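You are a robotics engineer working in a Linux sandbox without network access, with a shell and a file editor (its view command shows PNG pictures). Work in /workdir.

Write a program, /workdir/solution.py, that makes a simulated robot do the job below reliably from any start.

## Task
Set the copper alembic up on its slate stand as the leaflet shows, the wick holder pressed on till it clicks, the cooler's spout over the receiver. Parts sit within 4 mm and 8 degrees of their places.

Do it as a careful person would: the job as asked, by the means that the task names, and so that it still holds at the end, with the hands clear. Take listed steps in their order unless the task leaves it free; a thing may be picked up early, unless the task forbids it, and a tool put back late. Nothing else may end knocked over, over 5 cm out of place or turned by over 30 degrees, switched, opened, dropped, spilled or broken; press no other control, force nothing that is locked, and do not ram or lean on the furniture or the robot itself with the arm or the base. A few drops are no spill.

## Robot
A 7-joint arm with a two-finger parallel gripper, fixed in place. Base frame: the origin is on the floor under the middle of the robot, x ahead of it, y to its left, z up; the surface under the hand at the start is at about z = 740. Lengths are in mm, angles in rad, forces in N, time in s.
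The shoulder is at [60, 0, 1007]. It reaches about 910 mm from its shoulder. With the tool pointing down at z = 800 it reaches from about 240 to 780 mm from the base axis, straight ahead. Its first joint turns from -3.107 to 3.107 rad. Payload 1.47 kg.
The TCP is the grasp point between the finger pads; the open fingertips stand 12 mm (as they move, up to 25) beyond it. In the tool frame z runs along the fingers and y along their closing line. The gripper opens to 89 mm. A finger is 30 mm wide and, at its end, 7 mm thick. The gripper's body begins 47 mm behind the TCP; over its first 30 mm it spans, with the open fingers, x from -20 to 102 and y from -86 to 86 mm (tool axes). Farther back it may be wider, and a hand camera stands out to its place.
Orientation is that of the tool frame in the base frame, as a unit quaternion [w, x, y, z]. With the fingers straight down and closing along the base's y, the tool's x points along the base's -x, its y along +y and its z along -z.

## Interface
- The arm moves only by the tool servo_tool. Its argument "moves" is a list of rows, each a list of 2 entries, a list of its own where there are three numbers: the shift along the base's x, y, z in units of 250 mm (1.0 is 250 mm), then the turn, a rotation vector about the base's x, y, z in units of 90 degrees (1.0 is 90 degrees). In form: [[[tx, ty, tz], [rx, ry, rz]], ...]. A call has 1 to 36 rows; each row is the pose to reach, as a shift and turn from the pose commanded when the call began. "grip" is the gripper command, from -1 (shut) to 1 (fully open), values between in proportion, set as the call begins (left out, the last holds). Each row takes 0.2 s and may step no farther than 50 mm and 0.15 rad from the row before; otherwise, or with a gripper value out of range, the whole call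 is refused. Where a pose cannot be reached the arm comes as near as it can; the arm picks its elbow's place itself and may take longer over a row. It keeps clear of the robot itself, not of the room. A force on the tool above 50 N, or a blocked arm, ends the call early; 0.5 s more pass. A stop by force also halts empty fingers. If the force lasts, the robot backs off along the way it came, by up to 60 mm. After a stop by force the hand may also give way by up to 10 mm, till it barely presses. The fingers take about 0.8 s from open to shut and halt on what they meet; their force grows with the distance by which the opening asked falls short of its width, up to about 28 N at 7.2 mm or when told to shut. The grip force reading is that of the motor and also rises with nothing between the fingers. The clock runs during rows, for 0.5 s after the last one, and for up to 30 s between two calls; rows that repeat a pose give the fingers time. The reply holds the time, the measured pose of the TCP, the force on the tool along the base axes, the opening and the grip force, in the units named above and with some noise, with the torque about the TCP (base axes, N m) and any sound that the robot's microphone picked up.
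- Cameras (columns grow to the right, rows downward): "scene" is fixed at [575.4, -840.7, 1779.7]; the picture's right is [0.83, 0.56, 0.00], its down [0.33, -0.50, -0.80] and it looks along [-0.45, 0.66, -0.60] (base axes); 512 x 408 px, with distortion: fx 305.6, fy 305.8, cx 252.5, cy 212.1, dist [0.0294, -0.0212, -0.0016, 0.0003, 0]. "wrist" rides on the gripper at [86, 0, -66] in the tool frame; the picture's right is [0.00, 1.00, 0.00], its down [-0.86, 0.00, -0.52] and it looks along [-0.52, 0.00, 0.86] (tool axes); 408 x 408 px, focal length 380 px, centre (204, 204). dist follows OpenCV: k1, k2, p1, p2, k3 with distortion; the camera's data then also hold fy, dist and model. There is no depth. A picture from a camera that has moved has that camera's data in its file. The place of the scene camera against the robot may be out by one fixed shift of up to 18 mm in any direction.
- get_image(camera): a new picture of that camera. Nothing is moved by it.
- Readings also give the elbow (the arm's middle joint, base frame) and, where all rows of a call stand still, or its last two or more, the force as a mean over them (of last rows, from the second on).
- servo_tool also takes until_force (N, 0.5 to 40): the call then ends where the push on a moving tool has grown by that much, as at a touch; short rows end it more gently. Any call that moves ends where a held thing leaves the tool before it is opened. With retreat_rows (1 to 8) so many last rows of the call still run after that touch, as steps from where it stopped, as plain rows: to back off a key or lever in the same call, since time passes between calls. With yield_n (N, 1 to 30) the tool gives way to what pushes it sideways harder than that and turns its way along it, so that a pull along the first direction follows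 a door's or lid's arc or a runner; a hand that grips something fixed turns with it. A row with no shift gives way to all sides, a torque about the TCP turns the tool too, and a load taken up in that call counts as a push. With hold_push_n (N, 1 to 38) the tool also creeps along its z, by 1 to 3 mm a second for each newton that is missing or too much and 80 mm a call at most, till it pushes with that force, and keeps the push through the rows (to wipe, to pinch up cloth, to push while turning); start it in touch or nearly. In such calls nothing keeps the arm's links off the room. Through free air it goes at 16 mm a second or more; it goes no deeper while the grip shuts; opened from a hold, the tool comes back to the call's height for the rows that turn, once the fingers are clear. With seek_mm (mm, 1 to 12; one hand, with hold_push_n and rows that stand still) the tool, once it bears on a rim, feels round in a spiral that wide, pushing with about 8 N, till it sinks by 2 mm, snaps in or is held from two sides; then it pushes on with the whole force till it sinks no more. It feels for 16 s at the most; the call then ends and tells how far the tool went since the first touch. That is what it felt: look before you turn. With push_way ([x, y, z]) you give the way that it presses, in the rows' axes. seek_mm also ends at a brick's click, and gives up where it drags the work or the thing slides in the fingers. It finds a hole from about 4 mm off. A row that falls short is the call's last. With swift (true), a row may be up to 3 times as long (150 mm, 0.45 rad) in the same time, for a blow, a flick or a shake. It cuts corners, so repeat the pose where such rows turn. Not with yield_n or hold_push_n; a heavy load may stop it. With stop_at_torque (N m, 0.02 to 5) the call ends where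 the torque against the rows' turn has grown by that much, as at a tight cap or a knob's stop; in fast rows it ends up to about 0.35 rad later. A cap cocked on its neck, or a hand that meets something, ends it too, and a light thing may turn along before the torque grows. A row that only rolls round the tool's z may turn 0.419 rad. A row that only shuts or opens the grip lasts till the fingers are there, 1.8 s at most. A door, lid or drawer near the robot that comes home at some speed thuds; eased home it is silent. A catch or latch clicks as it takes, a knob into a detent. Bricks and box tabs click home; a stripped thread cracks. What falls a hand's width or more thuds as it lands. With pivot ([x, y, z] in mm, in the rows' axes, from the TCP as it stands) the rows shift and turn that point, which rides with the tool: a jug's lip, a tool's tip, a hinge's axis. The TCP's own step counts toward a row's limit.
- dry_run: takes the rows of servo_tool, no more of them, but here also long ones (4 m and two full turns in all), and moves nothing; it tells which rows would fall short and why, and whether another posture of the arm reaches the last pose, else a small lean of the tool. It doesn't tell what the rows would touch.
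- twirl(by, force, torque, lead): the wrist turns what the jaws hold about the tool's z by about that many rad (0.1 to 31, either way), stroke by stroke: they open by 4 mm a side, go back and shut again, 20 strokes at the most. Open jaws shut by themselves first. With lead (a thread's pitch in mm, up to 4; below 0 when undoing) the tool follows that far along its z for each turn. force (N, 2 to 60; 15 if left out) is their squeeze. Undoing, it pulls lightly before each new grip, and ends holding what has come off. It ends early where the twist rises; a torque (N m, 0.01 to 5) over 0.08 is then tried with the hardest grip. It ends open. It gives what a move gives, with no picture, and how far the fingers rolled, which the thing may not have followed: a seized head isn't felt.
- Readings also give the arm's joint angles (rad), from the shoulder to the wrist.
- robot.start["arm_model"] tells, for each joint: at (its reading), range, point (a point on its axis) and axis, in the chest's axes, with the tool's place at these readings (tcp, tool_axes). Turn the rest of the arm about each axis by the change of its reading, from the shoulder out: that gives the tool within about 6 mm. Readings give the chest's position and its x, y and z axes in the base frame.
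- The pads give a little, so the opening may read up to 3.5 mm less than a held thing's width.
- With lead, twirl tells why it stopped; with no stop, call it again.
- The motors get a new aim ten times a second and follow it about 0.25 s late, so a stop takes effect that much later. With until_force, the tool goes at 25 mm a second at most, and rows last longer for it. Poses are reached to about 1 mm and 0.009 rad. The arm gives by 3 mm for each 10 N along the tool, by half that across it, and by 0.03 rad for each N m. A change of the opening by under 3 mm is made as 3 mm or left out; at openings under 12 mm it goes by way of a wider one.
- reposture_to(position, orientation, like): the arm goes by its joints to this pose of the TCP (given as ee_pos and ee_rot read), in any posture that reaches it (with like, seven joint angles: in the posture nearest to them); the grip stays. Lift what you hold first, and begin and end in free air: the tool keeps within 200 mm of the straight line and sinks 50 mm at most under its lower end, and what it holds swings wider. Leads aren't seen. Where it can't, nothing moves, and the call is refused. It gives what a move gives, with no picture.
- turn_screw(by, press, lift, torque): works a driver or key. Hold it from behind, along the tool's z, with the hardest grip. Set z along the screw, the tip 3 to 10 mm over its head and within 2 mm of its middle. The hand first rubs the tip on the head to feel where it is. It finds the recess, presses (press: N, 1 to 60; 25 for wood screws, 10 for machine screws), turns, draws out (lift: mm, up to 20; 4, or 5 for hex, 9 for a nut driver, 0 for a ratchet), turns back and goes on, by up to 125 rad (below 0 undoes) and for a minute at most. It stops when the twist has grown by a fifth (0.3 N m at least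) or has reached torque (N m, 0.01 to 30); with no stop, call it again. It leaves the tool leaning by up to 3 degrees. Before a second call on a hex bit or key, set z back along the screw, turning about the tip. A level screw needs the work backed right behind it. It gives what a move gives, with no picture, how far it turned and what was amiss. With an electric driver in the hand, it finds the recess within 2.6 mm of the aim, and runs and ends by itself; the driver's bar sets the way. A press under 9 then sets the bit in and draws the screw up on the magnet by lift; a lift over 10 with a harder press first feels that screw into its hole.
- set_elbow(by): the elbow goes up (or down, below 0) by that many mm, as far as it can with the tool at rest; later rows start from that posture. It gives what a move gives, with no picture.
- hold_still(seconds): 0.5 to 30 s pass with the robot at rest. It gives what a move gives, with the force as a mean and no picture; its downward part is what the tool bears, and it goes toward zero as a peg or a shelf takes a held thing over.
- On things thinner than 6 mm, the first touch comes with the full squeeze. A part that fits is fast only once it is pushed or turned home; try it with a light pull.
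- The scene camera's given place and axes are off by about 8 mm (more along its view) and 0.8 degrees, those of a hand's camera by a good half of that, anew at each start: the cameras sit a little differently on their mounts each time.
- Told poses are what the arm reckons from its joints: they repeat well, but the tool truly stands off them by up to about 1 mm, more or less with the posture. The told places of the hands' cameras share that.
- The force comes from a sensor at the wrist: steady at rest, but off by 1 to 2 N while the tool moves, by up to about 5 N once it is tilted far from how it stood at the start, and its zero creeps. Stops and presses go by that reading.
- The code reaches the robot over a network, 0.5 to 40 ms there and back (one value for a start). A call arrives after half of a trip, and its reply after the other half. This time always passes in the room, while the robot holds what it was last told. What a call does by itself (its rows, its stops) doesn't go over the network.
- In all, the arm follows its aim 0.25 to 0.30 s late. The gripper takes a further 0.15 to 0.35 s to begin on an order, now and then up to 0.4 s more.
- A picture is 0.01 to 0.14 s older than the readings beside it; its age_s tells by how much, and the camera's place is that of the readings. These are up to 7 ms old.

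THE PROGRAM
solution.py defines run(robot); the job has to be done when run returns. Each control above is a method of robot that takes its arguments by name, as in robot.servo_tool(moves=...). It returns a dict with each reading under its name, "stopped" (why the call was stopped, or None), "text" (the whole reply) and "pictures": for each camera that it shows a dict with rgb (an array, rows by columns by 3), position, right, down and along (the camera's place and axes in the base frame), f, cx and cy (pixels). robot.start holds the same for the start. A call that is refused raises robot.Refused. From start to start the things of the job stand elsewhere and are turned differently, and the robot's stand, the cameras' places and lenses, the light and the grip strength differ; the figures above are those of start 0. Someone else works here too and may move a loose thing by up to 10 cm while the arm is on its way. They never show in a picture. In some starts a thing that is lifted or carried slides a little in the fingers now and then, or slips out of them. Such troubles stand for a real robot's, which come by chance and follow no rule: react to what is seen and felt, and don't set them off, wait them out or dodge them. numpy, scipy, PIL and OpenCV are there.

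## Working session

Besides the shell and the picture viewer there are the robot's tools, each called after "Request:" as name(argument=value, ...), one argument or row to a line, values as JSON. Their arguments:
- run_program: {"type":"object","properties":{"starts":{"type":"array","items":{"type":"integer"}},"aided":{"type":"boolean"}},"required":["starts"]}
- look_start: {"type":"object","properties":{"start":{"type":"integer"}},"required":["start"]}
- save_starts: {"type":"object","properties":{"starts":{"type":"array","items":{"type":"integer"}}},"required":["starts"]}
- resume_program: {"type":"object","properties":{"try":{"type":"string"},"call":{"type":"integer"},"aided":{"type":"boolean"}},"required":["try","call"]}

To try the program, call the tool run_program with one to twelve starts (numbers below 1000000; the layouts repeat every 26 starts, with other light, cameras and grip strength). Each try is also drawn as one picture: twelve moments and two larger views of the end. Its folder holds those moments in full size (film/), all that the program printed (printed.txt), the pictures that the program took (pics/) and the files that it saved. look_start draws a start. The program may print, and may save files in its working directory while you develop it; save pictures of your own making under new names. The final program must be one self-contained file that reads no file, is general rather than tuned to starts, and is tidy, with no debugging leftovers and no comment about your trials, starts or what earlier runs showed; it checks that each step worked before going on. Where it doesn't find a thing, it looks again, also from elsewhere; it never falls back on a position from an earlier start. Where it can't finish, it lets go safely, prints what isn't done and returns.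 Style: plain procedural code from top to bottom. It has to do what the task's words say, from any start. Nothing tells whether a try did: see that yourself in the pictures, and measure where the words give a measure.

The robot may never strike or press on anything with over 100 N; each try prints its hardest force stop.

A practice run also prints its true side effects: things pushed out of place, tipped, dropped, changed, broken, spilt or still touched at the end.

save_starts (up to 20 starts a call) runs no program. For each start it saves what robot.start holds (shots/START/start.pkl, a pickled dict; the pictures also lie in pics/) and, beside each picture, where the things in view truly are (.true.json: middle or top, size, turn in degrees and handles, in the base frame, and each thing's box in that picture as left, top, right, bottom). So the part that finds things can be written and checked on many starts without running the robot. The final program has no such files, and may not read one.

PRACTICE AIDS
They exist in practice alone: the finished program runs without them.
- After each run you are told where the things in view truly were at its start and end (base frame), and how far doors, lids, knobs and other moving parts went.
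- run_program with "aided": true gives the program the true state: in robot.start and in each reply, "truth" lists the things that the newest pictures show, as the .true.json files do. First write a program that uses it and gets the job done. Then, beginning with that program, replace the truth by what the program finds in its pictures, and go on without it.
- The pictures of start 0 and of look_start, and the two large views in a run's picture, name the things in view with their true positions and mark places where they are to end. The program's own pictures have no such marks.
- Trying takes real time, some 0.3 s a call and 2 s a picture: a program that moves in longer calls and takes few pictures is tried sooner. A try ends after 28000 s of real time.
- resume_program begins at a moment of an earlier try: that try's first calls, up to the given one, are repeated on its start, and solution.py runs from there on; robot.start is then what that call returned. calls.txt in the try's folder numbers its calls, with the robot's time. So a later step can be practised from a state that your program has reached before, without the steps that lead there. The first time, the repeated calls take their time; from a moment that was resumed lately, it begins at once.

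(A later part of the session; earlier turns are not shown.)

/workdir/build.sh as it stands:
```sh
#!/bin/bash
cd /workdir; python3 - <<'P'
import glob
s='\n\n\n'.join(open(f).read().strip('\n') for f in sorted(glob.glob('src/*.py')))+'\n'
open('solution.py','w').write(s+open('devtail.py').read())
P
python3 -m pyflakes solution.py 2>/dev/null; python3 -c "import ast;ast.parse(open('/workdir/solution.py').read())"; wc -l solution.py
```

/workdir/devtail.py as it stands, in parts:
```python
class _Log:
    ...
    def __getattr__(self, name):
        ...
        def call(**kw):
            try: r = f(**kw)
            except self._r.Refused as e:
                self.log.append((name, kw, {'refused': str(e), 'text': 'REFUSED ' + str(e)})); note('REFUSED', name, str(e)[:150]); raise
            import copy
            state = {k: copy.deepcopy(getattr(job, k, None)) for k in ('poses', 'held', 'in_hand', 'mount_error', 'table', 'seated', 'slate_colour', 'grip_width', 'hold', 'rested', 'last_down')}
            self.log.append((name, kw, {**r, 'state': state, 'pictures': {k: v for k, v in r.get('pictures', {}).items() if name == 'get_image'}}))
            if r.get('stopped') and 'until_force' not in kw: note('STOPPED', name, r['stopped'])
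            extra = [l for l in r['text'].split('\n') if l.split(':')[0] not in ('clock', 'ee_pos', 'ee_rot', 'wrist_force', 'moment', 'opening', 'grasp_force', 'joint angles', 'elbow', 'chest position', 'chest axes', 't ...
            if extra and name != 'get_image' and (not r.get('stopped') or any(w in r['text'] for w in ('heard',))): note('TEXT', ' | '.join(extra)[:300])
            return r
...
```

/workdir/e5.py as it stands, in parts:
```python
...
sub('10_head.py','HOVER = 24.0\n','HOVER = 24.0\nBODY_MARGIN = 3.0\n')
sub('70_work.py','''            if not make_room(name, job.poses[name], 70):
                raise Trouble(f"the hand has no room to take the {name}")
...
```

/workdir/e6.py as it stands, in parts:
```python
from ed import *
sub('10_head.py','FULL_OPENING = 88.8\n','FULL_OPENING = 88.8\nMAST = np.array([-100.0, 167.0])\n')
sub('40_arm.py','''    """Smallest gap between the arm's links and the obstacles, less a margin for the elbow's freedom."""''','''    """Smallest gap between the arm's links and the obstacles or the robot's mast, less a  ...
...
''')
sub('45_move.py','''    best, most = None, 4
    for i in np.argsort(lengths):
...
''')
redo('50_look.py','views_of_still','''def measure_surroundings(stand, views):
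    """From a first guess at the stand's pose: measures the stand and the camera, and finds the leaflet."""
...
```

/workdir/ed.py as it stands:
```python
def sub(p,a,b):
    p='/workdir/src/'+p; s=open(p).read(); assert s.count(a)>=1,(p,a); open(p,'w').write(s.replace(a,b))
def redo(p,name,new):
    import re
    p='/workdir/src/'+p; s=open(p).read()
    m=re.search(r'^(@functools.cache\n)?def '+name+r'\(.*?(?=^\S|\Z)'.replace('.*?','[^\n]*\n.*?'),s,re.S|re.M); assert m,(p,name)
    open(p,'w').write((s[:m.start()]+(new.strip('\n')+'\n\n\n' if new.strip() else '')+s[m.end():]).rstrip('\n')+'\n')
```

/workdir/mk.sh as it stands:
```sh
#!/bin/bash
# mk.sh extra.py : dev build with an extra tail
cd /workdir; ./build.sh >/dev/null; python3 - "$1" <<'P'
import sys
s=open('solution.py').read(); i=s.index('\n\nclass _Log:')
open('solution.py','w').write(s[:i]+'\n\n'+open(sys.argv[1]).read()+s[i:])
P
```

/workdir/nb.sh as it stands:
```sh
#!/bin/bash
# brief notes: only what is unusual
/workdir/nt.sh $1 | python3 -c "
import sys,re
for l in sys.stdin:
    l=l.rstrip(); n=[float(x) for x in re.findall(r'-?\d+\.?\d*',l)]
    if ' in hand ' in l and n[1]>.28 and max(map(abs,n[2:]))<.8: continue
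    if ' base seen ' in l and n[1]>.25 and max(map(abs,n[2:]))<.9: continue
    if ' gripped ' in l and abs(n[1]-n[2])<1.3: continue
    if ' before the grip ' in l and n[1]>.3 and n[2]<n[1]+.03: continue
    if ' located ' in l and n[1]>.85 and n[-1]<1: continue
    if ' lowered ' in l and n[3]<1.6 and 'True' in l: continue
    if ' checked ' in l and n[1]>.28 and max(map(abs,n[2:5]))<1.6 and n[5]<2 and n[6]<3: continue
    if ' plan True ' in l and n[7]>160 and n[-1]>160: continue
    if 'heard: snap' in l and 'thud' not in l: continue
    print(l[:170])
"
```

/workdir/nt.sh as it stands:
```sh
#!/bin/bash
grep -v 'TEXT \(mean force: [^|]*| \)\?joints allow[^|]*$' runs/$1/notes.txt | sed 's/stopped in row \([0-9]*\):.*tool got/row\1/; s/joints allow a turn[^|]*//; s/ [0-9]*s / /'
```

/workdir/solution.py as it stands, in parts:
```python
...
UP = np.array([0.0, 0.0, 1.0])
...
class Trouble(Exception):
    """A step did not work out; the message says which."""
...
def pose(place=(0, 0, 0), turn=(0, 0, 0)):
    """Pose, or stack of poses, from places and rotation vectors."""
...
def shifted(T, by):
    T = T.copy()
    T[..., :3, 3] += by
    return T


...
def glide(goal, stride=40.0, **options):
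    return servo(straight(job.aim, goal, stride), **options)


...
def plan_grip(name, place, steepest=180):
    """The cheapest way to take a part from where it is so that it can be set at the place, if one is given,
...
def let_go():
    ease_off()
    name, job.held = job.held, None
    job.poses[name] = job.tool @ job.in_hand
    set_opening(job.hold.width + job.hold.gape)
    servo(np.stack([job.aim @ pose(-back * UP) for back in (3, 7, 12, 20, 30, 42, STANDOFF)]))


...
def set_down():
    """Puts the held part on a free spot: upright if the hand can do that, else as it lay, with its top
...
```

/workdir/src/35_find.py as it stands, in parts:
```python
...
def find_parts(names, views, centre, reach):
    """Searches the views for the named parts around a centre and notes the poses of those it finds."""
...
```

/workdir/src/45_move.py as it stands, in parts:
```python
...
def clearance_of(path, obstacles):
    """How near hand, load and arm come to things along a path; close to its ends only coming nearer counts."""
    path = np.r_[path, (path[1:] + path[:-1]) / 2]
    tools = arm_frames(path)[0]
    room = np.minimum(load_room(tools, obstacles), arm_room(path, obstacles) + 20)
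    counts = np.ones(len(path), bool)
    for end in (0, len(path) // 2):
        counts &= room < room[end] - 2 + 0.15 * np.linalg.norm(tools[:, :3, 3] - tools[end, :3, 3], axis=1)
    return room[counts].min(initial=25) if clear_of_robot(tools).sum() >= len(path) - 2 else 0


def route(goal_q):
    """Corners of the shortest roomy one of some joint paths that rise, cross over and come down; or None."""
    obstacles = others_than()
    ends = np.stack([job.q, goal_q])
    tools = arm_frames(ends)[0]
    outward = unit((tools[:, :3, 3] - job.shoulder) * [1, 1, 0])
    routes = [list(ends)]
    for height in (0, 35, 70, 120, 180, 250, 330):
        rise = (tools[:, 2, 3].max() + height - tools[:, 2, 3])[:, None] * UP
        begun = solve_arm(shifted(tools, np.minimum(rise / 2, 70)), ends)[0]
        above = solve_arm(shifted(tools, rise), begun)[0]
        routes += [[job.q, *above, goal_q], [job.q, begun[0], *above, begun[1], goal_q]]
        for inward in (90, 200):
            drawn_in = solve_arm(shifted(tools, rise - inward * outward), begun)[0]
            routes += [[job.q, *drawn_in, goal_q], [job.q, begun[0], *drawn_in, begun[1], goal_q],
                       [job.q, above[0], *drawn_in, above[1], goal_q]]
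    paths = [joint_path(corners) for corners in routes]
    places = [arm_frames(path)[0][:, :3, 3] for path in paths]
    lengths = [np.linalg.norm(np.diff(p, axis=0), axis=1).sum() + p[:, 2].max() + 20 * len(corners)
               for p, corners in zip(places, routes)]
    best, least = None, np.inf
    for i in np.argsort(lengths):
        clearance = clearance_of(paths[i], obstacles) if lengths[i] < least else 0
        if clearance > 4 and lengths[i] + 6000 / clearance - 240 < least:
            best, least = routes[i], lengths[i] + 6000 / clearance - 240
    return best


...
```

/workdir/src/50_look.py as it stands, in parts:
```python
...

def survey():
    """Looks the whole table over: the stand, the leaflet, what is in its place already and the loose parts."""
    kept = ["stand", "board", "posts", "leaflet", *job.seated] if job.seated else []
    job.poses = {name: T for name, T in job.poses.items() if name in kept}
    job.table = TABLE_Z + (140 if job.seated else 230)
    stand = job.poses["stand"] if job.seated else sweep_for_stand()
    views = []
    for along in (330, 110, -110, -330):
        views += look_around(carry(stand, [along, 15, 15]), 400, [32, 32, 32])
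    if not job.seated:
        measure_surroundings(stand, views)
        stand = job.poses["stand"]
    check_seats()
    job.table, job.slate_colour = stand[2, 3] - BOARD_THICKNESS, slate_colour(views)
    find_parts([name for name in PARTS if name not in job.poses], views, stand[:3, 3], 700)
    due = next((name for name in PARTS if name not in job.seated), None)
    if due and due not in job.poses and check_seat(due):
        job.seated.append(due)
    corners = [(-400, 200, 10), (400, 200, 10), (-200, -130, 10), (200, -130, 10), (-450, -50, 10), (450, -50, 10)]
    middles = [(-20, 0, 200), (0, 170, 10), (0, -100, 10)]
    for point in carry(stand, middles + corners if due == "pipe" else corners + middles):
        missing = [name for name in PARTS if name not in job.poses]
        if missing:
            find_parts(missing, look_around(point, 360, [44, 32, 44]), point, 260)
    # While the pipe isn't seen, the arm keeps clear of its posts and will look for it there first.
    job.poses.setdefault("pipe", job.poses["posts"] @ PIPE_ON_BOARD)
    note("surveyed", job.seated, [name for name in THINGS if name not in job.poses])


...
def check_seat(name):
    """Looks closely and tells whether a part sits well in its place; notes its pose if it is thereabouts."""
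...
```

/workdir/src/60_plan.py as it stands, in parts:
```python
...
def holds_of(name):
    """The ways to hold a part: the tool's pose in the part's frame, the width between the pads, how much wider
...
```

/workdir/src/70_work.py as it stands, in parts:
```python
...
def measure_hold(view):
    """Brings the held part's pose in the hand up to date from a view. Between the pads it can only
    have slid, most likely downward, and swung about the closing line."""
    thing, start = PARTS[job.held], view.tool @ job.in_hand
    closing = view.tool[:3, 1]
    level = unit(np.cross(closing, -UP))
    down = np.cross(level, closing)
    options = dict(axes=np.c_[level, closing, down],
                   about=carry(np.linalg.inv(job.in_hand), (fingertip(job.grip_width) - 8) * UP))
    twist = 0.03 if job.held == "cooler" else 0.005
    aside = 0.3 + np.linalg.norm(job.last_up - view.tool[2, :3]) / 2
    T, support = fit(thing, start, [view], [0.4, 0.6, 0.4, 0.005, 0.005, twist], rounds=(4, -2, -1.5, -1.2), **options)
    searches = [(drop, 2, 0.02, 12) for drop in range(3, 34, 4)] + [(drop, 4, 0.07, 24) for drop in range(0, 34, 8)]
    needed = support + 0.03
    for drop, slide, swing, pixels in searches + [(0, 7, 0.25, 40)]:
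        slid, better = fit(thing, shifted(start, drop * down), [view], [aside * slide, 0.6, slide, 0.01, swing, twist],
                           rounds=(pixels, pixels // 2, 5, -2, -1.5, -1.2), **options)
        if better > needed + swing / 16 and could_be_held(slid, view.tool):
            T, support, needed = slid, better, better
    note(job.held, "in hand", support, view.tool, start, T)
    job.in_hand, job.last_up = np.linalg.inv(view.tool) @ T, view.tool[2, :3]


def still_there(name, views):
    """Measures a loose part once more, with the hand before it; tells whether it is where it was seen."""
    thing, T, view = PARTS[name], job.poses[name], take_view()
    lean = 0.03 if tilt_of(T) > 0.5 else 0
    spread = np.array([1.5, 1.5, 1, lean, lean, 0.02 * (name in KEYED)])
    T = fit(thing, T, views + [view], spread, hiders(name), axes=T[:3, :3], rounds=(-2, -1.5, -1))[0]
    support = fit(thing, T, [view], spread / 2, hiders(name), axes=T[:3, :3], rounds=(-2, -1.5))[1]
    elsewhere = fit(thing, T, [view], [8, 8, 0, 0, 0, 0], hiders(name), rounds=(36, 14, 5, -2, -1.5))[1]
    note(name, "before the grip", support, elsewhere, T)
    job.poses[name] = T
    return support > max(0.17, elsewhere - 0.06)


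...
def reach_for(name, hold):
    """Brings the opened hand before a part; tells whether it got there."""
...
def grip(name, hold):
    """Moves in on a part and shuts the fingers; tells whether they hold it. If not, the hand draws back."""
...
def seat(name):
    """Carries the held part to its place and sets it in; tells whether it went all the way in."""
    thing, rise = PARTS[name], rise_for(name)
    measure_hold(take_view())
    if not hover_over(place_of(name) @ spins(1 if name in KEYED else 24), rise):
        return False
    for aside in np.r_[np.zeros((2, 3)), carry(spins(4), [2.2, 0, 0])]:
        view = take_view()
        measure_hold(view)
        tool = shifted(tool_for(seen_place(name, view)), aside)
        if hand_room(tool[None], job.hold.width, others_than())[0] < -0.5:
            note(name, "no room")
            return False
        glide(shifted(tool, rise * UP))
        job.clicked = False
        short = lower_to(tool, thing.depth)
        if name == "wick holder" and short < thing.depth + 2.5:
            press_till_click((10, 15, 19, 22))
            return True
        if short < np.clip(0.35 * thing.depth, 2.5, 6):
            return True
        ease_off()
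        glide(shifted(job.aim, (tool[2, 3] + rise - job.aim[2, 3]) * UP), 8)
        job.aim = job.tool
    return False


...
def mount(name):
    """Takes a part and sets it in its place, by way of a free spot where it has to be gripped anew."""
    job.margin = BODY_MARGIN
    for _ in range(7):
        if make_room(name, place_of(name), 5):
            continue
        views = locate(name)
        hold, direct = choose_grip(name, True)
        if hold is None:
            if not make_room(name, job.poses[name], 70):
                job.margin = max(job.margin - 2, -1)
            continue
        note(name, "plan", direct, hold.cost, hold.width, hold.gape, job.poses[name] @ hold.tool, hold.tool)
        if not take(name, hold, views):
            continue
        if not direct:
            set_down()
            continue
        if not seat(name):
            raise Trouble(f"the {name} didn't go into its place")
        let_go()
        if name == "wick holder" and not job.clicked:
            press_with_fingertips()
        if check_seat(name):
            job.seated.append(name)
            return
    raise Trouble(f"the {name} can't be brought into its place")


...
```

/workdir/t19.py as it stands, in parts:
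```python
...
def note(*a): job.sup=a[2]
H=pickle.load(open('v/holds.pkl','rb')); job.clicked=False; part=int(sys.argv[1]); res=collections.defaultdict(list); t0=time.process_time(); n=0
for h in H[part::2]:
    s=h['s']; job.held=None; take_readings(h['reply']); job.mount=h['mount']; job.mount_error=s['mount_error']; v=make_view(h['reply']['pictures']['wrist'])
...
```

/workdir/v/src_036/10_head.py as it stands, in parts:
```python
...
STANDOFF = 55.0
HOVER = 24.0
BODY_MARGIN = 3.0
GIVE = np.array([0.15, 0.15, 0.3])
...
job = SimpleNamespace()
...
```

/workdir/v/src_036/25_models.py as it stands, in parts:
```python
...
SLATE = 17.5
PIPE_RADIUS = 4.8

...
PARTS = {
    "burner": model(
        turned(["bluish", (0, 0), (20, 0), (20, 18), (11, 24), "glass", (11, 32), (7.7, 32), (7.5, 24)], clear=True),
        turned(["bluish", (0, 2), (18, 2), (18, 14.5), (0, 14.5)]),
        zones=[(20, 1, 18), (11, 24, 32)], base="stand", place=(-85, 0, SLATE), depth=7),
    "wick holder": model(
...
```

```bash
cd /workdir; grep -h "pipe gripped" runs/036_*/notes.txt | head -20; cat > t21.py <<'P'
exec(open('/workdir/dev.py').read())
job.margin=3; job.table=740
print(PIPE_RADIUS,len(holds_of('pipe')))
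P
python3 t21.py; sed -i 's/^PIPE_RADIUS = 4.8/PIPE_RADIUS = 5.0/' src/25_models.py; python3 t21.py; export OMP_NUM_THREADS=1;  sed 's/for h in H\[part::2\]:/for h in [h for h in H if h["s"]["held"]=="pipe"]:/' t19.py > t19p.py; timeout 500 python3 t19p.py 0 pipe | head -120 | cut -c1-100
```

```text
350 73s pipe gripped 10.0 9.6 [-0.40 0.20 -0.50]
378 80s pipe gripped 10.1 9.6 [-0.40 -0.80 -0.20]
514 92s pipe gripped 10.1 9.6 [-0.30 -1.00 0.40]
364 80s pipe gripped 10.1 9.6 [-0.10 0.30 -0.50]
426 93s pipe gripped 9.9 9.6 [0.40 0.20 -0.80]
369 85s pipe gripped 10.1 9.6 [-0.30 -0.10 -0.20]
349 73s pipe gripped 10.1 9.6 [1.20 0.70 0.60]
353 77s pipe gripped 10.1 9.6 [-0.10 0.10 0.00]
389 83s pipe gripped 10.0 9.6 [0.20 0.10 -0.80]
343 73s pipe gripped 9.9 9.6 [0.00 0.30 0.30]
384 88s pipe gripped 10.0 9.6 [0.10 0.10 -0.20]
405 86s pipe gripped 10.0 9.6 [0.30 -0.70 0.60]
332 73s pipe gripped 10.0 9.6 [0.30 -0.30 -0.10]
4.8 4906
5.0 4904
    pipe 020_start29 402 6 [ 0.23 -0.01 -5.94] 0.1 0.37 vs 0.35
    pipe 020_start29 402 13 [ 1.52  0.07 -8.27] 0.9 0.37 vs 0.35
    pipe 020_start29 402 21 [ 1.12  0.01 -5.55] 0.8 0.37 vs 0.35
    pipe 020_start29 402 28 [ 1.27 -0.04 -6.65] 0.8 0.38 vs 0.35
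    pipe 020_start30 362 6 [ 0.21  0.   -5.97] 0.1 0.38 vs 0.35
    pipe 020_start30 362 13 [ 0.71  0.04 -4.63] 0.4 0.37 vs 0.35
    pipe 020_start30 362 21 [ 0.68  0.03 -4.53] 0.4 0.37 vs 0.35
    pipe 020_start30 362 28 [ 1.21  0.14 -7.83] 0.8 0.36 vs 0.35
020_start36 487 pipe now [-0.4  -0.18 -0.03] 0.35 before [-0.37 -0.11 -4.69]
020_start36 490 pipe now [-0.01 -0.16 -0.07] 0.32 before [ 9.17  0.57 -1.16]
    pipe 020_start36 490 6 [8.   0.62 7.41] 5.2 0.36 vs 0.32
    pipe 020_start36 490 13 [8.21 0.62 9.8 ] 6.0 0.34 vs 0.32
    pipe 020_start36 490 21 [8.61 0.6  6.95] 6.4 0.36 vs 0.32
    pipe 020_start36 490 28 [-2.24  0.04 -7.72] -2.0 0.33 vs 0.32
    pipe 020_start37 447 6 [ 0.2   0.11 -5.95] 0.1 0.37 vs 0.37
    pipe 020_start37 447 13 [ 0.51 -0.14 -4.27] 0.3 0.38 vs 0.37
    pipe 020_start37 447 21 [ 0.51 -0.14 -4.13] 0.3 0.38 vs 0.37
    pipe 020_start37 447 28 [ 0.39 -0.11 -3.05] 0.3 0.38 vs 0.37
    pipe 020_start38 347 6 [ 0.1  -0.14 -5.96] 0.0 0.35 vs 0.36
    pipe 020_start39 410 6 [ 0.41 -0.03 -5.97] 0.1 0.35 vs 0.35
    pipe 020_start39 410 13 [ 1.37  0.1  -8.64] 0.8 0.35 vs 0.35
    pipe 020_start39 410 21 [ 1.36  0.09 -8.58] 0.8 0.35 vs 0.35
    pipe 020_start41 550 6 [ 0.01  0.07 -5.97] 0.0 0.34 vs 0.33
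    pipe 020_start41 550 13 [-0.97  0.01  4.24] -0.6 0.34 vs 0.33
    pipe 036_start42 355 6 [ 0.34 -0.01 -5.95] 0.1 0.36 vs 0.38
    pipe 036_start42 355 13 [ 0.39 -0.09 -3.97] 0.3 0.38 vs 0.38
036_start43 380 pipe now [-0.33  0.56  7.93] 0.39 before [0.56 0.62 2.82]
036_start43 385 pipe now [-0.68 -0.01  4.15] 0.37 before [0.01 0.01 0.02]
    pipe 036_start43 385 13 [-0.5  -0.03  2.75] -0.3 0.37 vs 0.37
036_start43 394 pipe now [-0.11 -0.2   6.74] 0.37 before [ 0.17 -0.16  0.02]
036_start43 403 pipe now [-0.23 -0.07  6.35] 0.39 before [ 0.5  -0.03  0.07]
    pipe 036_start43 403 6 [ 0.1  -0.03 -5.96] 0.0 0.37 vs 0.39
    pipe 036_start43 421 6 [0.03 0.12 6.16] -0.0 0.36 vs 0.33
    pipe 036_start43 421 13 [0.57 0.11 3.3 ] 0.4 0.36 vs 0.33
    pipe 036_start43 421 21 [0.55 0.14 2.86] 0.3 0.36 vs 0.33
    pipe 036_start43 421 28 [0.29 0.15 4.36] 0.2 0.36 vs 0.33
036_start43 430 pipe now [-0.58 -0.07  5.47] 0.39 before [ 0.21 -0.03  0.04]
036_start43 443 pipe now [-1.36 -0.73  7.18] 0.37 before [-0.2 -0.6 -0. ]
    pipe 036_start43 443 6 [ 0.31  0.01 -2.38] 0.2 0.38 vs 0.37
036_start43 449 pipe now [-1.17  0.78 10.96] 0.37 before [0.05 0.59 0.02]
    pipe 036_start43 516 6 [ 0.11  0.05 -6.  ] 0.0 0.41 vs 0.40
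    pipe 036_start43 516 13 [ 0.91  0.16 -4.86] 0.8 0.41 vs 0.40
    pipe 036_start43 516 21 [ 1.12  0.2  -6.63] 0.8 0.41 vs 0.40
    pipe 036_start43 516 28 [ 0.48  0.3  -3.39] 0.4 0.40 vs 0.40
    pipe 036_start44 366 6 [ 0.02 -0.11 -5.99] 0.0 0.36 vs 0.38
    pipe 036_start44 366 13 [-0.56  0.06  2.83] -0.3 0.39 vs 0.38
    pipe 036_start44 366 21 [-0.55  0.07  2.77] -0.3 0.39 vs 0.38
    pipe 036_start44 366 28 [-0.64  0.08  3.33] -0.4 0.39 vs 0.38
    pipe 036_start45 428 6 [ 0.18 -0.06 -5.98] 0.1 0.37 vs 0.36
    pipe 036_start46 371 6 [ 0.49 -0.36 -2.5 ] 0.3 0.37 vs 0.36
036_start46 374 pipe now [ 0.05 -0.23  0.01] 0.37 before [ 0.83 -0.29 -3.44]
    pipe 036_start48 351 6 [ 0.65 -0.54 -5.85] 0.2 0.41 vs 0.42
    pipe 036_start48 351 13 [ 0.77 -0.55 -4.57] 0.4 0.42 vs 0.42
    pipe 036_start48 351 21 [ 0.74 -0.52 -4.46] 0.4 0.42 vs 0.42
    pipe 036_start48 351 28 [ 0.57 -0.39 -3.62] 0.2 0.42 vs 0.42
    pipe 036_start49 355 6 [ 0.07 -0.02 -6.02] 0.0 0.38 vs 0.37
    pipe 036_start49 355 21 [ 0.87  0.06 -9.38] 0.6 0.38 vs 0.37
    pipe 036_start53 391 6 [-0.03 -0.04 -6.01] 0.0 0.33 vs 0.37
    pipe 036_start55 345 6 [-0.25 -0.08  2.43] -0.1 0.38 vs 0.37
    pipe 036_start60 407 6 [ 0.29 -0.04 -5.91] 0.1 0.35 vs 0.34
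    pipe 036_start60 407 28 [ 0.4   0.12 -4.21] 0.3 0.35 vs 0.34
    pipe 036_start61 334 13 [ 0.64  0.1  -1.96] 0.8 0.41 vs 0.40
time per measure 0.19
burner ['0/0', '0/0', '0/0', '0/0']
wick holder ['0/0', '0/0', '0/0', '0/0']
stove ['0/0', '0/0', '0/0', '0/0']
boiler ['0/0', '0/0', '0/0', '0/0']
column ['0/0', '0/0', '0/0', '0/0']
herb insert ['0/0', '0/0', '0/0', '0/0']
dome ['0/0', '0/0', '0/0', '0/0']
receiver ['0/0', '0/0', '0/0', '0/0']
cooler ['0/0', '0/0', '0/0', '0/0']
coil ['0/0', '0/0', '0/0', '0/0']
pipe ['3/23', '10/23', '13/23', '14/23']
```

```bash
cd /workdir; python3 - <<'P'
exec(open('ed.py').read())
sub('10_head.py','HOVER = 24.0\n','HOVER = 32.0\nROOMY = 36.0\n')
sub('45_move.py','room[counts].min(initial=25)','room[counts].min(initial=ROOMY)')
sub('45_move.py','''        if clearance > 4 and lengths[i] + 6000 / clearance - 240 < least:
            best, least = routes[i], lengths[i] + 6000 / clearance - 240
''','''        cost = lengths[i] + 240 * (ROOMY / clearance - 1) if clearance > 4 else np.inf
        if cost < least:
            best, least = routes[i], cost
''')
sub('50_look.py','''def survey():''','''def is_fastened(name):
    """Whether this is the wick holder and has clicked on, so that it goes where the burner goes."""
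    return name == "wick holder" and job.clicked


def missing_parts():
    return [name for name in PARTS if name not in job.poses and not is_fastened(name)]


def survey():''')
sub('50_look.py','find_parts([name for name in PARTS if name not in job.poses], views, stand[:3, 3], 700)','find_parts(missing_parts(), views, stand[:3, 3], 700)')
sub('50_look.py','''        missing = [name for name in PARTS if name not in job.poses]
        if missing:
            find_parts(missing, look_around''','''        if missing_parts():
            find_parts(missing_parts(), look_around''')
sub('50_look.py','''        job.poses[name] = T
        return False
    level''','''        if not is_fastened(name):
            job.poses[name] = T
        return False
    level''')
sub('70_work.py','''        job.clicked = False
        short = lower_to''','''        short = lower_to''')
sub('70_work.py','''    job.margin = BODY_MARGIN
    for _ in range(7):
''','''    job.margin = BODY_MARGIN
    if is_fastened(name):
        job.clicked = check_seat(name)
        if job.clicked:
            job.seated.append(name)
            return
    for _ in range(7):
''')
s=open('devtail.py').read().replace("'last_down')","'last_up', 'first_up', 'first_hold', 'clicked')"); open('devtail.py','w').write(s)
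P
cat x_holder.py; cat x_drop.py
```

```text
def run(robot):
    prepare(robot); survey(); mount("burner"); mount("wick holder")
def resume(robot, run, call):
    import pickle
    L = pickle.load(open('/workdir/runs/%s/log.pkl' % run, 'rb'))
    real = robot.start
    robot.start = L[0][2]; prepare(robot); robot.start = real
    robot.log[0] = ('start', {}, L[0][2])
    for k, v in L[call + 1][2]['state'].items(): setattr(job, k, v)
    held, job.held = job.held, None
    take_readings([r for n, k, r in L[:call + 1] if 'ee_rot' in r][-1]); job.held = held; job.tare = job.force
    if held: job.grip_width = job.opening

CASES=[('020_start29', 398, 'in', [583.3, 371.6, 912.5]), ('020_start30', 358, 'out', [547.8, 336.5, 909.2]), ('020_start38', 343, 'straight', [512.3, 441.7, 908.1]), ('020_start41', 549, 'straight', [426.9, 392.8, 1079.3])]
def run(robot):
    r, c, mode, _ = min(CASES, key=lambda k: np.linalg.norm(np.array(k[3]) - robot.start["ee_pos"]))
    resume(robot, r, c)
    stand = job.poses["stand"]; note("case", r, mode, job.held, job.seated)
    lean = {"in": 0.35, "out": -0.35, "straight": 0.02}[mode]
    glide(nudged(job.aim, np.r_[0, 0, 3, lean * stand[:3, 0]], job.aim[:3, 3] - 100 * UP), 10, until_force=6)
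    name, job.held = job.held, None
    job.poses[name] = job.tool @ job.in_hand
    set_opening(job.grip_width + 6)
    withdraw()
    for _ in range(2):
        try:
            survey()
            for name in PARTS:
                if name not in job.seated:
                    mount(name)
            check_seats()
        except (Trouble, robot.Refused) as trouble:
            print(f"Trouble: {trouble}.")
            note("TROUBLE", trouble)
        withdraw()
        if len(job.seated) == len(PARTS):
            print("The alembic is set up.")
            return
```

```bash
cd /workdir; cat > x_spout.py <<'P'
_aim, _mount = aim_spout, mount
_done = set()
def aim_spout():
    key = ("spout", len(job.seated))
    if key not in _done:
        _done.add(key)
        T = job.poses["cooler"]; centre = T[:3, 3]
        sign = 1 if (int(abs(job.robot.start["ee_pos"][0]) * 10) + len(job.seated)) % 2 else -1
        hold = plan_grip("cooler", None)
        note("SPOIL", sign, bool(hold), hold and hold.cost)
        if hold and reach_for("cooler", hold) and grip("cooler", hold):
            glide(pose(centre, np.radians(7) * sign * UP) @ shifted(job.aim, -centre), 2)
            job.tare = job.force
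            let_go()
            job.poses["cooler"] = T
    _aim()
def mount(name):
    _mount(name)
    if name == "wick holder" and "burner" not in _done:
        _done.add("burner")
        B, W = job.poses["burner"], job.poses["wick holder"]
        hold = plan_grip("burner", None)
        note("SPOIL burner", bool(hold))
        del job.poses["wick holder"]
        if hold and reach_for("burner", hold) and grip("burner", hold):
            glide(shifted(job.aim, 50 * UP), 8)
            set_down()
            job.poses["burner"], job.poses["wick holder"] = B, W
            raise Trouble("test")
        job.poses["wick holder"] = W
P
./mk.sh x_spout.py; python3 -c "import ast;ast.parse(open('solution.py').read())"
```

```text
(no output)
```

Request:
run_program(
  starts=[63,76,82,84],
  aided=true,
)

```text
start 63: the program ran to its end; ended at 747 s after 479 calls; force stops 0; side effects: none; picture: runs/039_start63/film.png
truly, at the start (base frame, mm): glass spirit burner middle [463.0, 197.0, 763.0], turned 21.0 degrees; slotted iron stove middle [332.0, 410.0, 784.0], turned -45.0 degrees; round copper boiler middle [232.0, 467.0, 793.0], turned -65.0 degrees; copper herb column middle [322.0, 562.0, 781.0], turned 42.0 degrees; packed herb insert middle [512.0, 508.0, 778.0], turned -128.0 degrees; copper onion dome middle [384.0, 599.0, 785.0], turned -45.0 degrees; blue banded receiver middle [610.0, 114.0, 777.0], turned -28.0 degrees; spouted copper cooler middle [667.0, 16.0, 789.0], turned -128.0 degrees; copper cooling coil middle [745.0, 149.0, 804.0], turned 133.0 degrees; swan neck pipe middle [615.0, 410.0, 817.0], turned -45.0 degrees; brass wick holder middle [420.0, 646.0, 763.0], turned 170.0 degrees
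truly, at the end (base frame, mm): slotted iron stove middle [484.0, 407.0, 802.0], turned -45.0 degrees; round copper boiler middle [485.0, 407.0, 869.0], turned -104.0 degrees; copper herb column middle [485.0, 407.0, 929.0], turned 23.0 degrees; copper onion dome middle [485.0, 407.0, 982.0], turned -55.0 degrees; blue banded receiver middle [619.0, 273.0, 795.0], turned 76.0 degrees; spouted copper cooler middle [588.0, 305.0, 874.0], turned -44.0 degrees; copper cooling coil middle [577.0, 315.0, 893.0], turned 149.0 degrees; swan neck pipe middle [531.0, 360.0, 994.0], turned -45.0 degrees
The alembic is set up.

start 76: the program ran to its end; ended at 953 s after 595 calls; force stops 0; side effects: none; picture: runs/039_start76/film.png
truly, at the start (base frame, mm): glass spirit burner middle [517.0, 76.0, 764.0], turned -32.0 degrees; slotted iron stove middle [193.0, 393.0, 780.0], turned -128.0 degrees; round copper boiler middle [130.0, 596.0, 780.0], turned 110.0 degrees; copper herb column middle [263.0, 457.0, 781.0], turned 69.0 degrees; packed herb insert middle [457.0, 573.0, 771.0], turned 142.0 degrees; copper onion dome middle [273.0, 618.0, 785.0], turned 13.0 degrees; blue banded receiver middle [433.0, 209.0, 777.0], turned -121.0 degrees; spouted copper cooler middle [754.0, 293.0, 783.0], turned 27.0 degrees; copper cooling coil middle [762.0, 26.0, 764.0], turned -44.0 degrees; swan neck pipe middle [544.0, 410.0, 817.0], turned -45.0 degrees; brass wick holder middle [601.0, 176.0, 763.0], turned -133.0 degrees; slate alembic stand middle [474.0, 347.0, 801.0], turned -45.0 degrees
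truly, at the end (base frame, mm): slotted iron stove middle [413.0, 407.0, 802.0], turned -142.0 degrees; round copper boiler middle [413.0, 407.0, 869.0], turned -94.0 degrees; copper herb column middle [413.0, 407.0, 929.0], turned 55.0 degrees; copper onion dome middle [414.0, 406.0, 982.0], turned -16.0 degrees; blue banded receiver middle [548.0, 272.0, 795.0], turned -3.0 degrees; spouted copper cooler middle [516.0, 304.0, 874.0], turned -46.0 degrees; copper cooling coil middle [506.0, 315.0, 893.0], turned 179.0 degrees; swan neck pipe middle [460.0, 360.0, 994.0], turned -44.0 degrees
Trouble: the coil slipped out of the fingers.
The alembic is set up.

start 82: the program ran to its end; ended at 713 s after 460 calls; force stops 0; side effects: none; picture: runs/039_start82/film.png
truly, at the start (base frame, mm): glass spirit burner middle [219.0, 325.0, 768.0], turned 158.0 degrees; slotted iron stove middle [285.0, 492.0, 784.0], turned -76.0 degrees; round copper boiler middle [162.0, 423.0, 793.0], turned -90.0 degrees; copper herb column middle [328.0, 407.0, 781.0], turned -45.0 degrees; packed herb insert middle [385.0, 470.0, 778.0], turned -45.0 degrees; copper onion dome middle [237.0, 664.0, 762.0], turned 46.0 degrees; blue banded receiver middle [614.0, -51.0, 777.0], turned -110.0 degrees; spouted copper cooler middle [722.0, 187.0, 789.0], turned 99.0 degrees; copper cooling coil middle [666.0, 82.0, 804.0], turned -112.0 degrees; swan neck pipe middle [544.0, 340.0, 817.0], turned -45.0 degrees
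truly, at the end (base frame, mm): slotted iron stove middle [413.0, 336.0, 802.0], turned -76.0 degrees; round copper boiler middle [413.0, 336.0, 869.0], turned -120.0 degrees; copper herb column middle [412.0, 336.0, 929.0], turned -63.0 degrees; copper onion dome middle [413.0, 336.0, 982.0], turned -137.0 degrees; blue banded receiver middle [548.0, 202.0, 795.0], turned -49.0 degrees; spouted copper cooler middle [516.0, 234.0, 874.0], turned -45.0 degrees; copper cooling coil middle [505.0, 245.0, 893.0], turned -97.0 degrees; swan neck pipe middle [459.0, 290.0, 994.0], turned -45.0 degrees
The alembic is set up.

start 84: the program ran to its end; ended at 738 s after 496 calls; force stops 0; side effects: none; picture: runs/039_start84/film.png
truly, at the start (base frame, mm): glass spirit burner middle [365.0, 260.0, 768.0], turned 179.0 degrees; slotted iron stove middle [262.0, 410.0, 784.0], turned -45.0 degrees; round copper boiler middle [186.0, 530.0, 793.0], turned -82.0 degrees; copper herb column middle [415.0, 578.0, 781.0], turned 11.0 degrees; packed herb insert middle [260.0, 296.0, 759.0], turned -44.0 degrees; copper onion dome middle [339.0, 636.0, 785.0], turned -31.0 degrees; blue banded receiver middle [460.0, 211.0, 777.0], turned -103.0 degrees; spouted copper cooler middle [553.0, 101.0, 789.0], turned 87.0 degrees; copper cooling coil middle [717.0, -15.0, 764.0], turned 40.0 degrees; swan neck pipe middle [544.0, 410.0, 817.0], turned -45.0 degrees; slate alembic stand middle [474.0, 346.0, 801.0], turned -45.0 degrees; alembic parts board middle [467.0, 339.0, 789.0], turned -45.0 degrees; alembic leaflet middle [700.0, 476.0, 873.0], turned -47.0 degrees
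truly, at the end (base frame, mm): slotted iron stove middle [413.0, 407.0, 802.0], turned -64.0 degrees; round copper boiler middle [414.0, 407.0, 869.0], turned -112.0 degrees; copper herb column middle [414.0, 408.0, 929.0], turned 11.0 degrees; copper onion dome middle [415.0, 408.0, 982.0], turned -44.0 degrees; blue banded receiver middle [548.0, 273.0, 795.0], turned -103.0 degrees; spouted copper cooler middle [517.0, 304.0, 874.0], turned -45.0 degrees; copper cooling coil middle [507.0, 316.0, 893.0], turned 172.0 degrees; swan neck pipe middle [461.0, 362.0, 994.0], turned -45.0 degrees
The alembic is set up.
```

```bash
cd /workdir; ls runs | tail -8; for s in 63 76 82 84; do echo "== $s"; ./nb.sh 039_start$s; done
```

```text
037_start80
037_start82
037_start84
037_start85
039_start63
039_start76
039_start82
039_start84
== 63
47 stand support 0.43
47 surveyed [] []
53 burner located 0.87 <[468.3 202.9 749.8] t28.1>
100 wick holder lowered True [1.03 0.86 7.0] [0.40 -0.10 1.00] [0.40 -0.10 -0.50]
101 wick holder bore [0.53 0.46 6.3] [0.00 0.08 -0.12] [0.80 -0.10 4.40]
102 wick holder bore [0.53 0.46 6.3] [0.00 0.08 -0.12] [0.70 -0.10 4.30]
103 pressed 10 [0.50 0.50 -0.80] [0.20 -0.20 9.5] 16
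104 pressed 15 [0.00 0.20 -3.40] [-0.60 -1.40 15.0] 16
105 pressed 19 [0.10 0.40 -7.8] [-0.70 -0.70 18.3] 16
114 SPOIL burner False
172 boiler bore [0.27 0.36 1.02] [-0.11 0.17 0.11] [0.10 -0.10 0.30]
323 SPOIL -1 True 0.00
341 spout True 7.0 0.42
348 cooler gripped 55.9 58 [0.50 0.20 -0.50]
361 spout True 0.00 0.42
389 SPOIL 1 True 0.90
405 spout True -6.3 0.43
414 cooler gripped 55.9 58 [0.20 -0.60 0.00]
429 spout True -0.70 0.43
451 pipe base seen 0.44 [0.17 -1.01 -0.00]
== 76
46 stand support 0.42
46 surveyed [] []
52 burner located 0.83 <[522.6 81.2 750.8] t34.5>
52 burner plan True 1.93 22 17 <[505.0 63.7 793.4] t156.7> <[2.66 2.57 49.1] t168.7>
69 burner bore [0.07 -0.11 1.10] [0.37 -0.16 0.03] [0.20 0.70 3.10]
100 wick holder lowered True [-0.09 0.57 7.5] [0.10 0.20 1.10] [-0.10 0.30 -0.30]
101 wick holder bore [-0.19 0.17 6.5] [0.04 -0.21 -0.01] [-0.10 0.20 4.90]
102 wick holder bore [-0.09 0.27 6.4] [0.04 -0.21 -0.01] [-0.10 0.00 4.80]
103 pressed 10 [0.90 -0.20 -1.00] [0.00 -0.40 9.3] 16
104 pressed 15 [0.90 -0.20 -3.30] [0.00 0.20 14.7] 16
105 pressed 19 [1.10 -0.20 -8.3] [-0.50 -0.60 19.3] 16
114 SPOIL burner False
120 stove located 1.00 <[201.4 400.2 750.2] t21.3>
128 stove in hand 0.36 [-1.83 -0.76 33.6] [0.45 -0.76 0.04]
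149 boiler located 1.04 <[159.1 568.1 790.3] t105.7>
149 boiler plan False 5.4 46 17 <[91.7 624.6 779.6] t139.1> <[7.2 -11.9 87.5] t112.5>
236 herb insert located 0.93 <[447.6 562.0 748.1] t31.4>
236 herb insert plan True 2.86 13.0 17 <[469.2 583.6 808.9] t177.6> <[-3.91 -3.93 67.8] t146.2>
248 herb insert base seen 0.24 [-0.60 0.99 0.00]
303 receiver in hand 0.36 [-0.85 -0.11 -0.23] [-0.03 -2.20 -0.01]
322 cooler located 0.99 <[734.1 280.3 749.0] t12.3>
322 cooler plan True 0.71 58 17 <[738.2 282.5 796.3] t169.2> <[-5.0 -2.91 47.1] t157.5>
328 cooler gripped 56.0 58 [0.60 0.60 0.10]
345 SPOIL -1 True 0.00
362 spout True 7.0 0.43
369 cooler gripped 56.0 58 [0.40 0.10 0.10]
382 spout True 0.70 0.43
389 coil located 0.91 <[723.9 60.9 764.3] t91.2>
389 coil plan False 6.8 16 17 <[782.7 -9.4 779.3] t147.7> <[-19.0 4.92 90.7] t101.2>
392 coil before the grip 0.13 0.17 <[724.0 60.8 764.2] t91.2>
399 coil searched <[771.3 -0.44 764.2] t91.4>
405 coil located 0.93 <[771.3 -0.39 764.0] t91.2>
405 coil plan False 8.0 16 17 <[828.8 -66.3 778.5] t150.0> <[-18.5 4.42 86.6] t90.0>
412 STOPPED servo_tool stopped in row 8: the held thing left the tool; the commanded pose is now the measured one
412 TROUBLE the coil slipped out of the fingers
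455 surveyed [burner wick holder stove boiler column herb insert dome receiver cooler] []
461 spout True 0.00 0.41
467 coil located 0.86 <[801.9 28.2 764.0] t91.5>
467 coil plan False 8.2 16 17 <[852.6 -43.2 778.2] t150.0> <[-18.0 6.0 86.6] t90.0>
478 coil in hand 0.41 [-0.19 -0.38 -3.30] [0.00 -1.98 -0.02]
503 coil in hand 0.40 [0.32 0.49 2.22] [-0.26 0.13 0.00]
515 SPOIL 1 True 0.77
532 spout True -7.7 0.39
548 spout True -0.70 0.40
== 82
51 stand support 0.42
51 surveyed [] []
102 wick holder lowered True [0.36 0.70 6.9] [0.30 0.10 1.20] [0.20 0.40 -0.10]
103 wick holder bore [0.56 0.90 5.9] [0.42 -0.10 0.10] [0.40 1.40 3.50]
104 wick holder bore [0.46 0.90 5.9] [0.20 -0.20 0.02] [0.40 0.00 5.6]
105 pressed 10 [0.40 0.00 -0.70] [-0.30 -0.60 10.9] 16
106 pressed 15 [0.50 -0.40 -3.10] [-1.30 -0.50 15.3] 16
107 pressed 19 [0.50 -0.60 -6.6] [0.30 0.50 17.8] 16
116 SPOIL burner False
232 dome located 1.05 <[257.1 643.7 778.2] t118.4>
232 dome plan True 8.0 56 17 <[238.2 657.7 778.3] t148.2> <[5.5 -10.2 20.5] t90.0>
244 dome in hand 0.44 [-0.45 -0.09 -1.69] [-0.00 2.22 -0.07]
302 cooler in hand 0.44 [0.11 0.02 2.17] [-0.07 -0.85 3.04]
314 SPOIL 1 True 0.00
331 spout True -5.6 0.40
351 spout True -0.70 0.42
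380 SPOIL -1 True 0.80
396 spout True 7.0 0.41
414 spout True 0.00 0.39
== 84
44 stand support 0.42
44 surveyed [] []
92 wick holder lowered True [0.93 -0.20 6.3] [0.20 -0.30 1.20] [-0.10 0.10 -0.10]
93 wick holder bore [0.83 -0.20 5.9] [0.06 -0.04 0.00] [0.30 -0.50 5.1]
94 pressed 10 [0.10 0.20 -5.9] [-0.40 -0.50 9.4] 13
103 SPOIL burner False
115 stove in hand 0.40 [0.94 0.22 15.4] [0.01 -0.38 0.00]
122 stove lowered True [0.21 0.63 2.08] [0.30 0.20 -1.70] [0.00 -0.10 -1.60]
123 stove bore [0.21 0.83 1.98] [-0.13 -0.00 -0.00] [-0.50 0.40 3.00]
195 herb insert located 0.89 <[277.2 315.3 758.4] t90.1>
195 herb insert plan False 4.96 13.0 17 <[237.9 281.6 776.2] t143.4> <[9.3 16.0 51.5] t123.7>
205 REFUSED reposture_to it found no way there; nothing moved
233 herb insert in hand 0.39 [1.29 0.29 3.97] [-0.15 1.07 0.00]
281 receiver gripped 34.5 36 [0.00 0.70 0.70]
308 cooler gripped 55.9 58 [0.10 0.20 0.60]
325 SPOIL -1 True 0.00
342 spout True 7.0 0.42
349 cooler gripped 55.9 58 [0.40 0.40 0.40]
362 spout True 0.00 0.43
369 coil located 0.93 <[683.8 26.6 764.9] t91.4>
369 coil plan False 5.7 16 17 <[737.9 -46.4 780.6] t160.4> <[-15.2 10.7 90.3] t101.2>
416 SPOIL 1 True 0.73
435 spout True -7.0 0.40
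442 cooler gripped 55.9 58 [-0.10 0.70 0.70]
455 spout True 0.00 0.43
472 pipe base seen 0.39 [1.31 -0.09 -0.00]
```

```bash
cd /workdir; python3 - <<'P'
exec(open('ed.py').read())
sub('70_work.py','range(3, 34, 4)','range(3, 44, 4)')
sub('70_work.py','range(0, 34, 8)','range(0, 44, 8)')
P
cat > x_burner.py <<'P'
_mount = mount
_done = set()
class Enough(BaseException): pass
def mount(name):
    if name == "boiler": raise Enough()
    _mount(name)
    if name == "wick holder" and "burner" not in _done:
        _done.add("burner")
        B, W = job.poses["burner"], job.poses.pop("wick holder")
        hold = plan_grip("burner", None)
        note("SPOIL burner", bool(hold))
        if hold and reach_for("burner", hold) and grip("burner", hold):
            glide(shifted(job.aim, 50 * UP), 8)
            set_down()
            job.poses["burner"], job.poses["wick holder"] = B, W
            raise Trouble("test")
        job.poses["wick holder"] = W
_whole = run
def run(robot):
    try: _whole(robot)
    except Enough: note("enough", job.seated)
P
./mk.sh x_burner.py; export OMP_NUM_THREADS=1; (timeout 500 python3 t19.py 0 > v/t19_0.txt 2>&1 &) ; timeout 500 python3 t19.py 1 > v/t19_1.txt 2>&1; sleep 5; grep now v/t19_0.txt v/t19_1.txt
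```

```text
v/t19_0.txt:020_start36 487 pipe now [-0.4  -0.18 -0.03] 0.35 before [-0.37 -0.11 -4.69]
v/t19_0.txt:020_start39 173 stove now [ 0.05  0.14 -0.03] 0.37 before [ 0.88  0.26 -2.02]
v/t19_0.txt:036_start42 326 coil now [-7.33  0.19 -0.08] 0.37 before [-6.53  0.32 -2.21]
v/t19_0.txt:036_start43 380 pipe now [-0.33  0.56  7.93] 0.39 before [0.56 0.62 2.82]
v/t19_0.txt:036_start43 394 pipe now [-0.11 -0.2   6.74] 0.37 before [ 0.17 -0.16  0.02]
v/t19_0.txt:036_start43 430 pipe now [-0.58 -0.07  5.47] 0.39 before [ 0.21 -0.03  0.04]
v/t19_0.txt:036_start43 449 pipe now [-1.17  0.78 10.96] 0.37 before [0.05 0.59 0.02]
v/t19_1.txt:020_start29 123 stove now [ 0.01  0.13 -0.04] 0.39 before [ 0.53  0.05 -1.54]
v/t19_1.txt:020_start36 490 pipe now [-0.01 -0.16 -0.07] 0.32 before [ 9.17  0.57 -1.16]
v/t19_1.txt:036_start42 317 coil now [-0.05  0.17 -0.01] 0.36 before [ 7.3  -0.6   0.52]
v/t19_1.txt:036_start43 385 pipe now [-0.68 -0.01  4.15] 0.37 before [0.01 0.01 0.02]
v/t19_1.txt:036_start43 403 pipe now [-0.23 -0.07  6.35] 0.39 before [ 0.5  -0.03  0.07]
v/t19_1.txt:036_start43 443 pipe now [-1.36 -0.73  7.18] 0.37 before [-0.2 -0.6 -0. ]
v/t19_1.txt:036_start46 321 coil now [-2.05 -0.19 -0.48] 0.47 before [-2.74 -0.24 -2.69]
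v/t19_1.txt:036_start46 374 pipe now [ 0.05 -0.23  0.01] 0.37 before [ 0.83 -0.29 -3.44]
v/t19_1.txt:036_start61 109 stove now [0.43 0.07 0.19] 0.43 before [ 1.11 -0.15 -1.24]
```

Request:
run_program(
  starts=[63,82,84],
  aided=true,
)

```text
start 63: the program ran to its end; ended at 387 s after 227 calls; force stops 0; side effects: none; picture: runs/040_start63/film.png
truly, at the start (base frame, mm): glass spirit burner middle [463.0, 197.0, 763.0], turned 21.0 degrees; slotted iron stove middle [332.0, 410.0, 784.0], turned -45.0 degrees; round copper boiler middle [232.0, 467.0, 793.0], turned -65.0 degrees; copper herb column middle [322.0, 562.0, 781.0], turned 42.0 degrees; packed herb insert middle [512.0, 508.0, 778.0], turned -128.0 degrees; copper onion dome middle [384.0, 599.0, 785.0], turned -45.0 degrees; blue banded receiver middle [610.0, 114.0, 777.0], turned -28.0 degrees; spouted copper cooler middle [667.0, 16.0, 789.0], turned -128.0 degrees; copper cooling coil middle [745.0, 149.0, 804.0], turned 133.0 degrees; swan neck pipe middle [615.0, 410.0, 817.0], turned -45.0 degrees; brass wick holder middle [420.0, 646.0, 763.0], turned 170.0 degrees
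truly, at the end (base frame, mm): glass spirit burner middle [485.0, 407.0, 786.0], turned 35.0 degrees; slotted iron stove middle [485.0, 406.0, 802.0], turned -45.0 degrees; round copper boiler middle [232.0, 467.0, 793.0], turned -65.0 degrees; copper herb column middle [322.0, 562.0, 781.0], turned 42.0 degrees; packed herb insert middle [512.0, 508.0, 778.0], turned -128.0 degrees; copper onion dome middle [384.0, 599.0, 785.0], turned -45.0 degrees; blue banded receiver middle [610.0, 114.0, 777.0], turned -28.0 degrees; spouted copper cooler middle [667.0, 16.0, 789.0], turned -128.0 degrees; copper cooling coil middle [745.0, 150.0, 804.0], turned 133.0 degrees; swan neck pipe middle [615.0, 410.0, 817.0], turned -45.0 degrees; brass wick holder middle [485.0, 407.0, 806.0], turned 145.0 degrees; slate alembic stand middle [544.0, 347.0, 801.0], turned -45.0 degrees; alembic parts board middle [537.0, 340.0, 789.0], turned -45.0 degrees; alembic leaflet middle [782.0, 594.0, 873.0], turned -60.0 degrees
Trouble: test.

start 82: the program ran to its end; ended at 362 s after 222 calls; force stops 0; side effects: none; picture: runs/040_start82/film.png
truly, at the start (base frame, mm): glass spirit burner middle [219.0, 325.0, 768.0], turned 158.0 degrees; slotted iron stove middle [285.0, 492.0, 784.0], turned -76.0 degrees; round copper boiler middle [162.0, 423.0, 793.0], turned -90.0 degrees; copper herb column middle [328.0, 407.0, 781.0], turned -45.0 degrees; packed herb insert middle [385.0, 470.0, 778.0], turned -45.0 degrees; copper onion dome middle [237.0, 664.0, 762.0], turned 46.0 degrees; blue banded receiver middle [614.0, -51.0, 777.0], turned -110.0 degrees; spouted copper cooler middle [722.0, 187.0, 789.0], turned 99.0 degrees; copper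 cooling coil middle [666.0, 82.0, 804.0], turned -112.0 degrees; swan neck pipe middle [544.0, 340.0, 817.0], turned -45.0 degrees
truly, at the end (base frame, mm): glass spirit burner middle [414.0, 336.0, 786.0], turned 143.0 degrees; slotted iron stove middle [413.0, 337.0, 802.0], turned -90.0 degrees; round copper boiler middle [163.0, 423.0, 793.0], turned -90.0 degrees; copper herb column middle [328.0, 407.0, 781.0], turned -45.0 degrees; packed herb insert middle [385.0, 470.0, 778.0], turned -45.0 degrees; copper onion dome middle [237.0, 664.0, 762.0], turned 46.0 degrees; blue banded receiver middle [614.0, -51.0, 777.0], turned -110.0 degrees; spouted copper cooler middle [722.0, 187.0, 789.0], turned 99.0 degrees; copper cooling coil middle [666.0, 82.0, 804.0], turned -112.0 degrees; swan neck pipe middle [544.0, 340.0, 817.0], turned -45.0 degrees; brass wick holder middle [414.0, 336.0, 806.0], turned 176.0 degrees; slate alembic stand middle [474.0, 276.0, 801.0], turned -45.0 degrees; alembic parts board middle [467.0, 269.0, 789.0], turned -45.0 degrees; alembic leaflet middle [725.0, 524.0, 873.0], turned -47.0 degrees
Trouble: test.

start 84: the program ran to its end; ended at 450 s after 278 calls; force stops 0; side effects: none; picture: runs/040_start84/film.png
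truly, at the start (base frame, mm): glass spirit burner middle [365.0, 260.0, 768.0], turned 179.0 degrees; slotted iron stove middle [262.0, 410.0, 784.0], turned -45.0 degrees; round copper boiler middle [186.0, 530.0, 793.0], turned -82.0 degrees; copper herb column middle [415.0, 578.0, 781.0], turned 11.0 degrees; packed herb insert middle [260.0, 296.0, 759.0], turned -44.0 degrees; copper onion dome middle [339.0, 636.0, 785.0], turned -31.0 degrees; blue banded receiver middle [460.0, 211.0, 777.0], turned -103.0 degrees; spouted copper cooler middle [553.0, 101.0, 789.0], turned 87.0 degrees; copper cooling coil middle [717.0, -15.0, 764.0], turned 40.0 degrees; swan neck pipe middle [544.0, 410.0, 817.0], turned -45.0 degrees; slate alembic stand middle [474.0, 346.0, 801.0], turned -45.0 degrees; alembic parts board middle [467.0, 339.0, 789.0], turned -45.0 degrees; alembic leaflet middle [700.0, 476.0, 873.0], turned -47.0 degrees
truly, at the end (base frame, mm): glass spirit burner middle [414.0, 407.0, 786.0], turned -164.0 degrees; slotted iron stove middle [414.0, 407.0, 802.0], turned -60.0 degrees; round copper boiler middle [186.0, 530.0, 793.0], turned -82.0 degrees; copper herb column middle [415.0, 578.0, 781.0], turned 11.0 degrees; packed herb insert middle [260.0, 296.0, 759.0], turned -44.0 degrees; copper onion dome middle [339.0, 636.0, 785.0], turned -31.0 degrees; blue banded receiver middle [460.0, 211.0, 777.0], turned -103.0 degrees; spouted copper cooler middle [553.0, 101.0, 789.0], turned 87.0 degrees; copper cooling coil middle [717.0, -15.0, 764.0], turned 40.0 degrees; swan neck pipe middle [544.0, 410.0, 817.0], turned -45.0 degrees; brass wick holder middle [414.0, 408.0, 807.0], turned -80.0 degrees; slate alembic stand middle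 [474.0, 347.0, 801.0], turned -45.0 degrees; alembic parts board middle [467.0, 339.0, 789.0], turned -45.0 degrees; alembic leaflet middle [700.0, 476.0, 873.0], turned -47.0 degrees
Trouble: test.
Trouble: the burner isn't to be found.
```

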